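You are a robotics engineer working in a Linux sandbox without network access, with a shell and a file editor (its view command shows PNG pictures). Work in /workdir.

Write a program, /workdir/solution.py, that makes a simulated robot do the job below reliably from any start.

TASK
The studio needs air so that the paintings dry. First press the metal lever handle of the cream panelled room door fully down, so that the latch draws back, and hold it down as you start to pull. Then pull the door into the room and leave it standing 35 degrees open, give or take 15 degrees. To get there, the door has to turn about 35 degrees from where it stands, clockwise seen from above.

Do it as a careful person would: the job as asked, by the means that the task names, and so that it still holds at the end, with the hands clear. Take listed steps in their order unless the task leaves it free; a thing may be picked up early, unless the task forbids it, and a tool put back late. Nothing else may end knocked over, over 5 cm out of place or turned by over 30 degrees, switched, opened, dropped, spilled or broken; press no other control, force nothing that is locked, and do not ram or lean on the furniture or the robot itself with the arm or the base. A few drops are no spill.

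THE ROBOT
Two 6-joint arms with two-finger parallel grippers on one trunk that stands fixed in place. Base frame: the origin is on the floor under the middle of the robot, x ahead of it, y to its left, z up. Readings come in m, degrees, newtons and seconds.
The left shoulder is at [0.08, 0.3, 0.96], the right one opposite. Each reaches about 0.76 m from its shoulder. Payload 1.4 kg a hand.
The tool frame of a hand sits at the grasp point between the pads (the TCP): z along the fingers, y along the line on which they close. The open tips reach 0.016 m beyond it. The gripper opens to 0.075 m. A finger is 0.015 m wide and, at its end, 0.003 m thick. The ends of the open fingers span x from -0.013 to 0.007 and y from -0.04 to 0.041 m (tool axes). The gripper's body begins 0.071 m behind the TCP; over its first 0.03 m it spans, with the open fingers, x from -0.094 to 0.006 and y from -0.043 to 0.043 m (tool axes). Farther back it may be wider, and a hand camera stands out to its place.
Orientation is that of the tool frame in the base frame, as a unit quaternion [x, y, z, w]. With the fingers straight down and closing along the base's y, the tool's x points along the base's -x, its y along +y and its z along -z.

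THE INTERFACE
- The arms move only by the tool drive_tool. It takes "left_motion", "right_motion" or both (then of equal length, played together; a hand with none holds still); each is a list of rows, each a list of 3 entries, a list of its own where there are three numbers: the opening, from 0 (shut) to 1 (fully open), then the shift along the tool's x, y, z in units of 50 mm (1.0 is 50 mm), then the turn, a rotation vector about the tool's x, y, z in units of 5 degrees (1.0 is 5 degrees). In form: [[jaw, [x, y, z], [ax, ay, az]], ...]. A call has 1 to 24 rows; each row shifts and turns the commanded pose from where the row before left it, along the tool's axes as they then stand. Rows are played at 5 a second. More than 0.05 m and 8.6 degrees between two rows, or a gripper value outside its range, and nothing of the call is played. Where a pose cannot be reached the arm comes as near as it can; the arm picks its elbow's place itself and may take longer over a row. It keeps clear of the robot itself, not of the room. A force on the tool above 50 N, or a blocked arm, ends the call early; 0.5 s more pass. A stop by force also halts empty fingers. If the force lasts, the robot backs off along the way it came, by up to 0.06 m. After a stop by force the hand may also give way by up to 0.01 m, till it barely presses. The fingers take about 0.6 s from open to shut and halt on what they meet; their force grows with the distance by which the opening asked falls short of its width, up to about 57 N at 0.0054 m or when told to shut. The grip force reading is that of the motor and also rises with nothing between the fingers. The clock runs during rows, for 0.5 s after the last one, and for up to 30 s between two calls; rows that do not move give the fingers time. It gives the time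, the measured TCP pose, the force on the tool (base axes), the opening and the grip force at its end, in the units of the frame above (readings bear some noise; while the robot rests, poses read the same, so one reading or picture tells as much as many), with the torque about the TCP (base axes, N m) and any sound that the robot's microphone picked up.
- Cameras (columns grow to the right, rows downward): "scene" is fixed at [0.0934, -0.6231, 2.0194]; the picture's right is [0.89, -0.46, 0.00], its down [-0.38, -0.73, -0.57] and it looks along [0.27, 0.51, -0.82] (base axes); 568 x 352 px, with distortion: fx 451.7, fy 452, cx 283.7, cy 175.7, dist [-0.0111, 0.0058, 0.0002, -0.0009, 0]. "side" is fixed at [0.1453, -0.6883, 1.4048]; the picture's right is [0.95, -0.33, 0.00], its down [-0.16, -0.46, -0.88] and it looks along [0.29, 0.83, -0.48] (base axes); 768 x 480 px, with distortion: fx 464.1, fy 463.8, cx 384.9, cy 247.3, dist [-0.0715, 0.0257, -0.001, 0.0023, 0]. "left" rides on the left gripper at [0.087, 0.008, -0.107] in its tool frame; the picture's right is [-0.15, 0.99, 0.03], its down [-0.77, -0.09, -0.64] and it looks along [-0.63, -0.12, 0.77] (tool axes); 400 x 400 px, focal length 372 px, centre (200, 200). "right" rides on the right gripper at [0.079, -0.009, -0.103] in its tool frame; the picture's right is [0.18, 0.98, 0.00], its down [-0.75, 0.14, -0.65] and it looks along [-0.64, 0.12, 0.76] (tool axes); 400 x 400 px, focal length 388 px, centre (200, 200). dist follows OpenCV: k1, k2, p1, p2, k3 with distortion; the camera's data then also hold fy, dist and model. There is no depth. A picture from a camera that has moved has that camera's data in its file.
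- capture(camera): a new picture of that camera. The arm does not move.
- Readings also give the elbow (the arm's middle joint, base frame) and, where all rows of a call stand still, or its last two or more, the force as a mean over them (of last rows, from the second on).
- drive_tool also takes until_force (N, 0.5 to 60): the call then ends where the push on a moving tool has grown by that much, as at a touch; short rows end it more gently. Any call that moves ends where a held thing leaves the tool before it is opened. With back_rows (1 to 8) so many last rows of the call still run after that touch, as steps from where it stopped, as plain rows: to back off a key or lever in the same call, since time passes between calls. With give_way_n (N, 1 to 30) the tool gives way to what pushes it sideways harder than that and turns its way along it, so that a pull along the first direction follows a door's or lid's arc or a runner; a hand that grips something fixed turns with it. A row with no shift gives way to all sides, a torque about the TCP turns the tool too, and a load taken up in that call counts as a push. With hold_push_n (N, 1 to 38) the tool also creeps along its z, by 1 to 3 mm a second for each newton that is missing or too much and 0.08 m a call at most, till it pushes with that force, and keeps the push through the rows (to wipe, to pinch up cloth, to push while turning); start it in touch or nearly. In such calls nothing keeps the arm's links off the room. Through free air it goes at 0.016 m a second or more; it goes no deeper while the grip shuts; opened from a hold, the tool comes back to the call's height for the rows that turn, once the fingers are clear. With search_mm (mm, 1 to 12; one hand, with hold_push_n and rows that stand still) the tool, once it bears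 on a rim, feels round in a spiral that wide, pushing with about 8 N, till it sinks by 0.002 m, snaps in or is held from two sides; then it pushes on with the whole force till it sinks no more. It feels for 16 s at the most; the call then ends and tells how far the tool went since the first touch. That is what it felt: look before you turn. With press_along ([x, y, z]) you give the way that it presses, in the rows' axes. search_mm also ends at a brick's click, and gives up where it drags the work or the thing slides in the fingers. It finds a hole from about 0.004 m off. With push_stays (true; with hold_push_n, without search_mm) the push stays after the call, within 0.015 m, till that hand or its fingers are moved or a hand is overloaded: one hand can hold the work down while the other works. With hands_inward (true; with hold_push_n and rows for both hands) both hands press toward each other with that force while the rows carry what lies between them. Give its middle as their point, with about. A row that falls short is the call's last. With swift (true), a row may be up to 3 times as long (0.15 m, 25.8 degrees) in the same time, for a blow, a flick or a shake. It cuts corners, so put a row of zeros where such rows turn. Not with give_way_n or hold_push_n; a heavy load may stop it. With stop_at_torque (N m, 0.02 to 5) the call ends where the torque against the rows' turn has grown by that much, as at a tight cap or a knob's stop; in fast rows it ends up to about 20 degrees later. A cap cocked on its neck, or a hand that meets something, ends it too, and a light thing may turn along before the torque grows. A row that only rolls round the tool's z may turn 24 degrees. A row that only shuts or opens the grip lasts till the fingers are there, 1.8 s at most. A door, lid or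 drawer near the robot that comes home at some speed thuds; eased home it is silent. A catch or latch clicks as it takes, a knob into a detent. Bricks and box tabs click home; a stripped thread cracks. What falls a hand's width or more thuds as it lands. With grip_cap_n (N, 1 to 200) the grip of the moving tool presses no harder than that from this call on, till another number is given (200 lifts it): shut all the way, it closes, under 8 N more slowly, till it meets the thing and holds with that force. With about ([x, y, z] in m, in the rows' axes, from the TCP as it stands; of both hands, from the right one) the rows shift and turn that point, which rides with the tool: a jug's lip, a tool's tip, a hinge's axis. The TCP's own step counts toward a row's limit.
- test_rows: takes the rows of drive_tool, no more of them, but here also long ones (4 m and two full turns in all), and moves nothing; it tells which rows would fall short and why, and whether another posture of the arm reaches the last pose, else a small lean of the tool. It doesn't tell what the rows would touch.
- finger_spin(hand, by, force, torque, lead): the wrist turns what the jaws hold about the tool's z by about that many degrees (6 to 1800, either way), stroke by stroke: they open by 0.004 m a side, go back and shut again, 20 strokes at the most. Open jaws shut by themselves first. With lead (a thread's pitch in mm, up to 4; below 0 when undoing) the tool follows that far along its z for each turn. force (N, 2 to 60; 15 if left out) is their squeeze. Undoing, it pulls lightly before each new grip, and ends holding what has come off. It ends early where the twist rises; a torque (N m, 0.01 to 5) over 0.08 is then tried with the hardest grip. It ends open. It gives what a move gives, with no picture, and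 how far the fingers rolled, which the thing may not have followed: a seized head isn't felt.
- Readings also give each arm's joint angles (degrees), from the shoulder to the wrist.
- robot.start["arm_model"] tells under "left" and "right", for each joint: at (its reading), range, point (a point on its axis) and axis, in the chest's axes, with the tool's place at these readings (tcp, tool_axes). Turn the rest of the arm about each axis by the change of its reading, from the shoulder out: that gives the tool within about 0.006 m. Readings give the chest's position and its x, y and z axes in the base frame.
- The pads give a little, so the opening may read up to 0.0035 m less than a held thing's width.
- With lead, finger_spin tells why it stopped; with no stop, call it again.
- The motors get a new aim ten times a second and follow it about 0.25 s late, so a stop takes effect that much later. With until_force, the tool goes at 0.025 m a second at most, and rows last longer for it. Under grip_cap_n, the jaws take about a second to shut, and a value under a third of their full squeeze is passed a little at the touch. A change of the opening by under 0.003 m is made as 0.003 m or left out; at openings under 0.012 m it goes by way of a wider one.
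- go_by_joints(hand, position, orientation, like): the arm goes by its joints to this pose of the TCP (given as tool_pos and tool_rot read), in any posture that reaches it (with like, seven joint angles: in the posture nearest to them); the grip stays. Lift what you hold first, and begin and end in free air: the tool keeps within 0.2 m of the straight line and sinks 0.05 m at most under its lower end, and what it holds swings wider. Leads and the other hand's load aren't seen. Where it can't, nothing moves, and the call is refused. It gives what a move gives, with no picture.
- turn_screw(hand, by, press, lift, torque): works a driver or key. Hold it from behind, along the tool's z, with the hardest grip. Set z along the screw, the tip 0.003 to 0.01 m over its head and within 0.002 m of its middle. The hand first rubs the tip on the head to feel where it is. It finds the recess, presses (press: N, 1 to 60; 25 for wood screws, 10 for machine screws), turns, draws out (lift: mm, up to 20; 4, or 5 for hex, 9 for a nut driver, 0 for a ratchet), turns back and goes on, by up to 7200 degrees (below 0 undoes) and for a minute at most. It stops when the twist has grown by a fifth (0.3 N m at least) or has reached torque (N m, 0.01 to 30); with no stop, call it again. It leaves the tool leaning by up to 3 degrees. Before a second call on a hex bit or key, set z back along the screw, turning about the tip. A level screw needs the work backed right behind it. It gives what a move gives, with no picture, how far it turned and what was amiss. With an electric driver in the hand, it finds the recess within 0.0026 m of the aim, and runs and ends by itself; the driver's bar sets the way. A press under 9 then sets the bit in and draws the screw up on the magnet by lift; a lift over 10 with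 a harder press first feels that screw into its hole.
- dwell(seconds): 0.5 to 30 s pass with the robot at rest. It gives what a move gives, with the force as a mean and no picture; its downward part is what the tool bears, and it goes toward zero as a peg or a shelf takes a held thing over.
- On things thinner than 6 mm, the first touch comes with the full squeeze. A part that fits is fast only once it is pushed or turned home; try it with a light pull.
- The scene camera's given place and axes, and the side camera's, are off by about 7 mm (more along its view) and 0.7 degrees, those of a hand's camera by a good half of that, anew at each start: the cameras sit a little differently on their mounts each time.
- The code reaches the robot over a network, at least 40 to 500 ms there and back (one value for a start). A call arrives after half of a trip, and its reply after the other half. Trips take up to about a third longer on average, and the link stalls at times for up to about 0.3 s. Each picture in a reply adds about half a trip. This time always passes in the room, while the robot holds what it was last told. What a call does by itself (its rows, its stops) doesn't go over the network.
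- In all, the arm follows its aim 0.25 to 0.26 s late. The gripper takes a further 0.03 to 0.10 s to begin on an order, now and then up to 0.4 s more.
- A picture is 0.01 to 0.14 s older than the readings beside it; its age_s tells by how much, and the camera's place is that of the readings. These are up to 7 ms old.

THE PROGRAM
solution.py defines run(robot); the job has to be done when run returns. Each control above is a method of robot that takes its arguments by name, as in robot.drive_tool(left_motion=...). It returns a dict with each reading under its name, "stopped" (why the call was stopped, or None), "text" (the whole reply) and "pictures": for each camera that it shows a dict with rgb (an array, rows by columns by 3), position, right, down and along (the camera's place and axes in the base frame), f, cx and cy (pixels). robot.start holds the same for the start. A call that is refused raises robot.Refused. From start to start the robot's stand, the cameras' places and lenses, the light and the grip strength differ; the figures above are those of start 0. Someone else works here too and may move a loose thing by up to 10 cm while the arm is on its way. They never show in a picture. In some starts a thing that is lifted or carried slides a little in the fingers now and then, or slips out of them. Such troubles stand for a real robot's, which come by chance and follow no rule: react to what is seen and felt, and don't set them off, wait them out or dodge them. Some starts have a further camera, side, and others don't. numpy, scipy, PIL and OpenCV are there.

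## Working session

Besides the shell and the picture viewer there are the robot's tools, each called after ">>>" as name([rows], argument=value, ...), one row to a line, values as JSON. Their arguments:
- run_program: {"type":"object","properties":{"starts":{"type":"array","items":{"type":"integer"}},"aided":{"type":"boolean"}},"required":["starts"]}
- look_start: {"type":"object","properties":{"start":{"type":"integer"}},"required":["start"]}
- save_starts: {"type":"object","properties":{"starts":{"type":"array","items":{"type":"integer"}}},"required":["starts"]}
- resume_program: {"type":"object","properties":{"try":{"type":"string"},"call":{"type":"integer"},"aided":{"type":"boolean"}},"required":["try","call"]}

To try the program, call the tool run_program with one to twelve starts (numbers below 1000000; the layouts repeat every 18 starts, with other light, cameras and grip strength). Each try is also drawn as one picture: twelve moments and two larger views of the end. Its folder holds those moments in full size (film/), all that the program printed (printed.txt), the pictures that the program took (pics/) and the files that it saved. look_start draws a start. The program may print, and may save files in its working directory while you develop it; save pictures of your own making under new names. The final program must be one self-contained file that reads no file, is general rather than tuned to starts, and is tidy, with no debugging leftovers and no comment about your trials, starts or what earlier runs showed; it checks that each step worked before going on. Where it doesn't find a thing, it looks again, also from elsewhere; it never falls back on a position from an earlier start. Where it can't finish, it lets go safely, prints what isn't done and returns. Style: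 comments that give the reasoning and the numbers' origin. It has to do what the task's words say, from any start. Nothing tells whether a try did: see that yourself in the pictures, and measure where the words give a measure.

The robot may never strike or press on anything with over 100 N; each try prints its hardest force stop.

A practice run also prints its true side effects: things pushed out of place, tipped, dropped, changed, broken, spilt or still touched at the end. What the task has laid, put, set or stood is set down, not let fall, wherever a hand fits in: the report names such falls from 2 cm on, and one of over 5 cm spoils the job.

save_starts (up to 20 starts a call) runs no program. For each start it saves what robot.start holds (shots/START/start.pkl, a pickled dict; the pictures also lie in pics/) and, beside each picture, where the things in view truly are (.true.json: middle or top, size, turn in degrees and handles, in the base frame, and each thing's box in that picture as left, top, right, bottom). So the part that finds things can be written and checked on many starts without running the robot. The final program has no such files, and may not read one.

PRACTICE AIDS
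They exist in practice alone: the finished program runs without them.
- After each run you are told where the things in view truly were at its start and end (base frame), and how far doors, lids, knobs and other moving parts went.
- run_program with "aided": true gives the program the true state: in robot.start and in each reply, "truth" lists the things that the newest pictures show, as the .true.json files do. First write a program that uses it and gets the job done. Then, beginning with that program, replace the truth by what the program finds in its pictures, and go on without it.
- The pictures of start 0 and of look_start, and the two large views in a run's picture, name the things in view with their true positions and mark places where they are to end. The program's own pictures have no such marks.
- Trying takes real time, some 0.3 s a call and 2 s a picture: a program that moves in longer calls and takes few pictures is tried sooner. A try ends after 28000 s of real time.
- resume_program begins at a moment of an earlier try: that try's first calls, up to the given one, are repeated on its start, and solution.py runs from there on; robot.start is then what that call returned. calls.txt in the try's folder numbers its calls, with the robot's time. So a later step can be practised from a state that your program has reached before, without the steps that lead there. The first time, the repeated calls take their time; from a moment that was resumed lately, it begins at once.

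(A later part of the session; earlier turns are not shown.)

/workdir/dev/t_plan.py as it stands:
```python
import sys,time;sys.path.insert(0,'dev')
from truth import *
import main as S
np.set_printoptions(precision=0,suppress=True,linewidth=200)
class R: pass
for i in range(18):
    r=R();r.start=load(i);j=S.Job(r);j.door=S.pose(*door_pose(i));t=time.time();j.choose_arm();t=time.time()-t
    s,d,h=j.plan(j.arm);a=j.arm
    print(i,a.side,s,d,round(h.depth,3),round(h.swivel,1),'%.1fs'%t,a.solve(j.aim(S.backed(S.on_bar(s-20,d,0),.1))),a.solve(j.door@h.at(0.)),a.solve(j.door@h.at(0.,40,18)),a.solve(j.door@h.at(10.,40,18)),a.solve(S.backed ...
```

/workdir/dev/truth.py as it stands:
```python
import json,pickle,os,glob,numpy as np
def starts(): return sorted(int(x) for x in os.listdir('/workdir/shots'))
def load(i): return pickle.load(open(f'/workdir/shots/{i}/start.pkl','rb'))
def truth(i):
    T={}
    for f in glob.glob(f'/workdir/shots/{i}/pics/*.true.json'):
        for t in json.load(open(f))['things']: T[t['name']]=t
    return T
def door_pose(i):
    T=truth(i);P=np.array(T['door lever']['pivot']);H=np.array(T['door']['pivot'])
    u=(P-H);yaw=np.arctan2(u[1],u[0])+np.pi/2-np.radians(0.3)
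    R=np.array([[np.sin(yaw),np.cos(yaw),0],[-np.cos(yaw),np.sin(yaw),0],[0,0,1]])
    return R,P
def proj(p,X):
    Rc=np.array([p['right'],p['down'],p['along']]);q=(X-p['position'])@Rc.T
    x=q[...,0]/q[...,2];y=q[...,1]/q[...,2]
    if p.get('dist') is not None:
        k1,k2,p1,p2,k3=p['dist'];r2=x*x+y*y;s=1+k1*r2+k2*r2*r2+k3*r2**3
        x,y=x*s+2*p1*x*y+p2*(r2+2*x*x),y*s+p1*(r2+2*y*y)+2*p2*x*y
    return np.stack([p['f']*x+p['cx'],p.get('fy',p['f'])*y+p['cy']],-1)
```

```bash
cd /workdir && export OMP_NUM_THREADS=1; python dev/t_plan.py > dev/o1.txt & sed 's/^class R: pass/S.CLEAR=.10\nclass R: pass/; s/,\.08)))/,.10)))/' dev/t_plan.py > /tmp/tp.py; python /tmp/tp.py > dev/o2.txt 2>&1; wait; cat dev/o1.txt; echo; cat dev/o2.txt; python - <<'E'
import sys;sys.path.insert(0,'dev')
from truth import *
d=load(0);print(d['arm_model']['right']['range']);print(d.keys())
E
```

```text
0 right 25 3 0.009 0.8 0.4s [ 20.  46.  80. -33.  69.  81.] [29. 75. 26. -8. 97. 81.] [ 29.  91.  21. -36.  93.  25.] [ 28.  54.  92. -64.  97.  24.] [ 55. -38. 165. -28. 130.  89.]
1 right 20 3 0.007 0.8 0.5s [ 16.  50.  75. -32.  63.  81.] [25. 78. 23. -8. 92. 81.] [ 25.  91.  21. -32.  90.  25.] [ 25.  54.  92. -60.  94.  24.] [ 50. -37. 168. -33. 124.  88.]
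2 right 15 6 0.015 0.6 0.0s [ 14.  47.  75. -25.  52.  78.] [ 25.  66.  41. -12.  83.  80.] [ 25.  74.  48. -37.  84.  25.] [ 24.  47.  98. -56.  89.  24.] [ 46. -54. 168. -14. 118.  88.]
3 right 15 6 0.015 0.6 0.0s [  8.  40.  86. -28.  52.  78.] [ 20.  56.  60. -20.  83.  80.] [ 20.  65.  65. -45.  84.  25.] [ 19.  42. 107. -59.  89.  24.] [ 49. -66. 167.  -0. 126.  90.]
4 right 15 6 0.015 0.8 0.0s [ 17.  41.  87. -31.  59.  79.] [ 27.  60.  55. -19.  90.  81.] [ 28.  70.  58. -43.  90.  24.] [ 28.  45. 103. -57.  95.  24.] [ 60. -51. 167. -14. 129.  92.]
5 right 15 6 0.015 0.4 0.0s [ 13.  42.  81. -25.  48.  77.] [ 25.  57.  57. -18.  79.  80.] [ 25.  66.  63. -44.  80.  25.] [ 24.  43. 106. -61.  86.  24.] [ 51. -67. 167.  -0. 127.  88.]
6 right 15 6 0.015 0.8 0.0s [ 14.  39.  91. -33.  56.  79.] [ 25.  56.  64. -24.  87.  80.] [ 25.  66.  67. -48.  88.  24.] [ 25.  43. 108. -60.  92.  24.] [ 53. -64. 170.  -4. 122.  91.]
7 left 30 6 0.013 0.4 0.2s [ 35.  47.  75. -25. 119. -78.] [ 26.  75.  23.  -3.  90. -78.] [ 26.  92.  19. -36.  93. -26.] [ 28.  57.  90. -69.  88. -24.] [ 12. -44. 165. -22.  55. -85.]
8 right 25 6 0.007 0.6 0.5s [ 20.  47.  75. -25.  65.  79.] [29. 77. 20. -1. 94. 80.] [ 29.  87.  27. -35.  92.  24.] [ 28.  54.  92. -63.  97.  23.] [ 56. -40. 162. -20. 135.  91.]
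9 right 15 6 0.015 0.6 0.0s [ 13.  42.  85. -30.  50.  78.] [ 25.  58.  60. -22.  82.  80.] [ 25.  67.  64. -46.  82.  25.] [ 24.  44. 107. -61.  87.  24.] [ 47. -69. 171.  -2. 117.  88.]
10 left 15 6 0.015 0.2 0.0s [ 40.  51.  65. -18. 132. -77.] [ 30.  75.  23.  -2. 101. -79.] [ 29.  78.  37. -31. 101. -25.] [ 30.  49.  95. -58.  93. -24.] [  1. -47. 166. -19.  45. -88.]
11 right 15 6 0.015 0.8 0.0s [ 15.  37.  92. -32.  58.  79.] [ 26.  54.  64. -22.  89.  81.] [ 26.  64.  68. -47.  90.  24.] [ 27.  41. 108. -58.  94.  24.] [ 62. -60. 166.  -3. 131.  93.]
12 right 15 6 0.015 0.6 0.0s [ 18.  47.  77. -27.  57.  79.] [ 28.  70.  37. -11.  87.  80.] [ 29.  78.  42. -35.  88.  24.] [ 29.  49.  96. -56.  94.  24.] [ 60. -42. 167. -23. 132.  91.]
13 right 15 3 0.015 0.6 0.0s [ 14.  50.  73. -29.  55.  81.] [25. 75. 25. -7. 85. 81.] [ 25.  82.  32. -32.  83.  25.] [ 24.  50.  94. -57.  89.  24.] [ 50. -43. 168. -28. 124.  87.]
14 right 15 6 0.015 0.6 0.0s [ 18.  49.  71. -23.  54.  79.] [28. 74. 26. -4. 84. 80.] [ 28.  79.  37. -31.  85.  25.] [ 28.  49.  94. -54.  90.  24.] [ 51. -47. 166. -19. 120.  89.]
15 right 15 6 0.015 0.8 0.0s [ 19.  43.  84. -30.  56.  79.] [ 29.  62.  52. -18.  87.  80.] [ 30.  71.  55. -42.  88.  24.] [ 29.  46. 102. -57.  92.  24.] [ 53. -55. 169. -13. 118.  89.]
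16 right 25 3 0.007 0.8 0.6s [ 19.  46.  79. -32.  69.  81.] [27. 75. 25. -7. 98. 81.] [ 27.  89.  24. -36.  93.  25.] [ 27.  53.  92. -63.  97.  24.] [ 54. -39. 164. -26. 131.  89.]
17 right 20 3 0.013 0.6 0.2s [ 20.  49.  77. -32.  61.  81.] [29. 77. 24. -8. 91. 81.] [ 29.  89.  23. -33.  88.  25.] [ 28.  54.  92. -62.  93.  24.] [ 58. -35. 168. -34. 134.  88.]

0 right 25 3 0.009 0.8 0.4s [ 20.  46.  80. -33.  69.  81.] [29. 75. 26. -8. 97. 81.] [ 29.  91.  21. -36.  93.  25.] [ 28.  54.  92. -64.  97.  24.] [ 60. -45. 166. -21. 135.  90.]
1 right 20 3 0.007 0.8 0.5s [ 16.  50.  75. -32.  63.  81.] [25. 78. 23. -8. 92. 81.] [ 25.  91.  21. -32.  90.  25.] [ 25.  54.  92. -60.  94.  24.] [ 54. -45. 169. -25. 128.  89.]
2 right 15 6 0.015 0.6 0.0s [ 14.  47.  75. -25.  52.  78.] [ 25.  66.  41. -12.  83.  80.] [ 25.  74.  48. -37.  84.  25.] [ 24.  47.  98. -56.  89.  24.] [ 51. -62. 168.  -5. 123.  89.]
3 right 15 6 0.015 0.6 0.0s [  8.  40.  86. -28.  52.  78.] [ 20.  56.  60. -20.  83.  80.] [ 20.  65.  65. -45.  84.  25.] [ 19.  42. 107. -59.  89.  24.] [ 57. -72. 166.   8. 134.  92.]
4 right 15 6 0.015 0.8 0.0s [ 17.  41.  87. -31.  59.  79.] [ 27.  60.  55. -19.  90.  81.] [ 28.  70.  58. -43.  90.  24.] [ 28.  45. 103. -57.  95.  24.] [ 67. -58. 167.  -5. 135.  94.]
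5 right 15 6 0.015 0.4 0.0s [ 13.  42.  81. -25.  48.  77.] [ 25.  57.  57. -18.  79.  80.] [ 25.  66.  63. -44.  80.  25.] [ 24.  43. 106. -61.  86.  24.] [ 59. -74. 166.   9. 134.  90.]
6 right 15 6 0.015 0.8 0.0s [ 14.  39.  91. -33.  56.  79.] [ 25.  56.  64. -24.  87.  80.] [ 25.  66.  67. -48.  88.  24.] [ 25.  43. 108. -60.  92.  24.] [ 60. -73. 169.   6. 129.  92.]
7 left 30 6 0.013 0.4 0.2s [ 35.  47.  75. -25. 119. -78.] [ 26.  75.  23.  -3.  90. -78.] [ 26.  92.  19. -36.  93. -26.] [ 28.  57.  90. -69.  88. -24.] [  7. -52. 166. -14.  50. -86.]
8 right 25 6 0.007 0.8 0.6s [ 20.  47.  75. -25.  65.  79.] [29. 77. 20. -1. 94. 80.] [ 29.  87.  27. -35.  92.  24.] [ 28.  53.  92. -60.  96.  23.] [ 50. -53. 164. -10. 122.  89.]
9 right 15 6 0.015 1.0 0.0s [ 13.  42.  85. -30.  50.  78.] [ 25.  58.  60. -22.  82.  80.] [ 25.  67.  64. -46.  82.  25.] [ 23.  43. 105. -56.  84.  24.] [ 10. -74. 169.   6.  67.  81.]
10 left 15 6 0.015 0.4 0.0s [ 40.  51.  65. -18. 132. -77.] [ 30.  75.  23.  -2. 101. -79.] [ 29.  78.  37. -31. 101. -25.] [ 31.  49.  95. -55.  95. -24.] [  7. -61. 167.  -7.  58. -87.]
11 right 15 6 0.015 1.0 0.0s [ 15.  37.  92. -32.  58.  79.] [ 26.  54.  64. -22.  89.  81.] [ 26.  64.  68. -47.  90.  24.] [ 26.  40. 108. -56.  93.  24.] [ 52. -74. 166.   9. 115.  90.]
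12 right 15 6 0.015 0.8 0.0s [ 18.  47.  77. -27.  57.  79.] [ 28.  70.  37. -11.  87.  80.] [ 29.  78.  42. -35.  88.  24.] [ 28.  49.  96. -54.  92.  24.] [ 53. -56. 168. -12. 118.  90.]
13 right 15 3 0.015 0.6 0.0s [ 14.  50.  73. -29.  55.  81.] [25. 75. 25. -7. 85. 81.] [ 25.  82.  32. -32.  83.  25.] [ 24.  50.  94. -57.  89.  24.] [ 55. -51. 169. -20. 129.  88.]
14 right 15 6 0.015 0.6 0.0s [ 18.  49.  71. -23.  54.  79.] [28. 74. 26. -4. 84. 80.] [ 28.  79.  37. -31.  85.  25.] [ 28.  49.  94. -54.  90.  24.] [ 55. -55. 167. -11. 125.  90.]
15 right 15 6 0.015 0.8 0.0s [ 19.  43.  84. -30.  56.  79.] [ 29.  62.  52. -18.  87.  80.] [ 30.  71.  55. -42.  88.  24.] [ 29.  46. 102. -57.  92.  24.] [ 58. -64. 169.  -4. 122.  91.]
16 right 25 3 0.007 1.0 0.6s [ 19.  46.  79. -32.  69.  81.] [27. 75. 25. -7. 98. 81.] [ 27.  89.  24. -36.  93.  25.] [ 26.  52.  92. -61.  96.  24.] [ 48. -52. 166. -15. 118.  88.]
17 right 20 3 0.013 0.8 0.2s [ 20.  49.  77. -32.  61.  81.] [29. 77. 24. -8. 91. 81.] [ 29.  89.  23. -33.  88.  25.] [ 28.  53.  92. -60.  92.  24.] [ 53. -50. 170. -22. 121.  87.]
[[-148.0, 173.0], [-88.0, 118.0], [0.0, 0.0], [2.0, 175.0], [-88.0, 88.0], [2.0, 178.0], [-118.0, 118.0]]
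dict_keys(['stopped', 'text', 't', 'left_tool_pos', 'left_tool_rot', 'left_ft_force', 'left_wrist_torque', 'left_opening', 'left_grasp_force', 'left_joint angles', 'left_elbow', 'right_tool_pos', 'right_tool_rot', 'right_ft_force', 'right_wrist_torque', 'right_opening', 'right_grasp_force', 'right_joint angles', 'right_elbow', 'chest position', 'chest axes', 'pictures', 'arm_model'])
```

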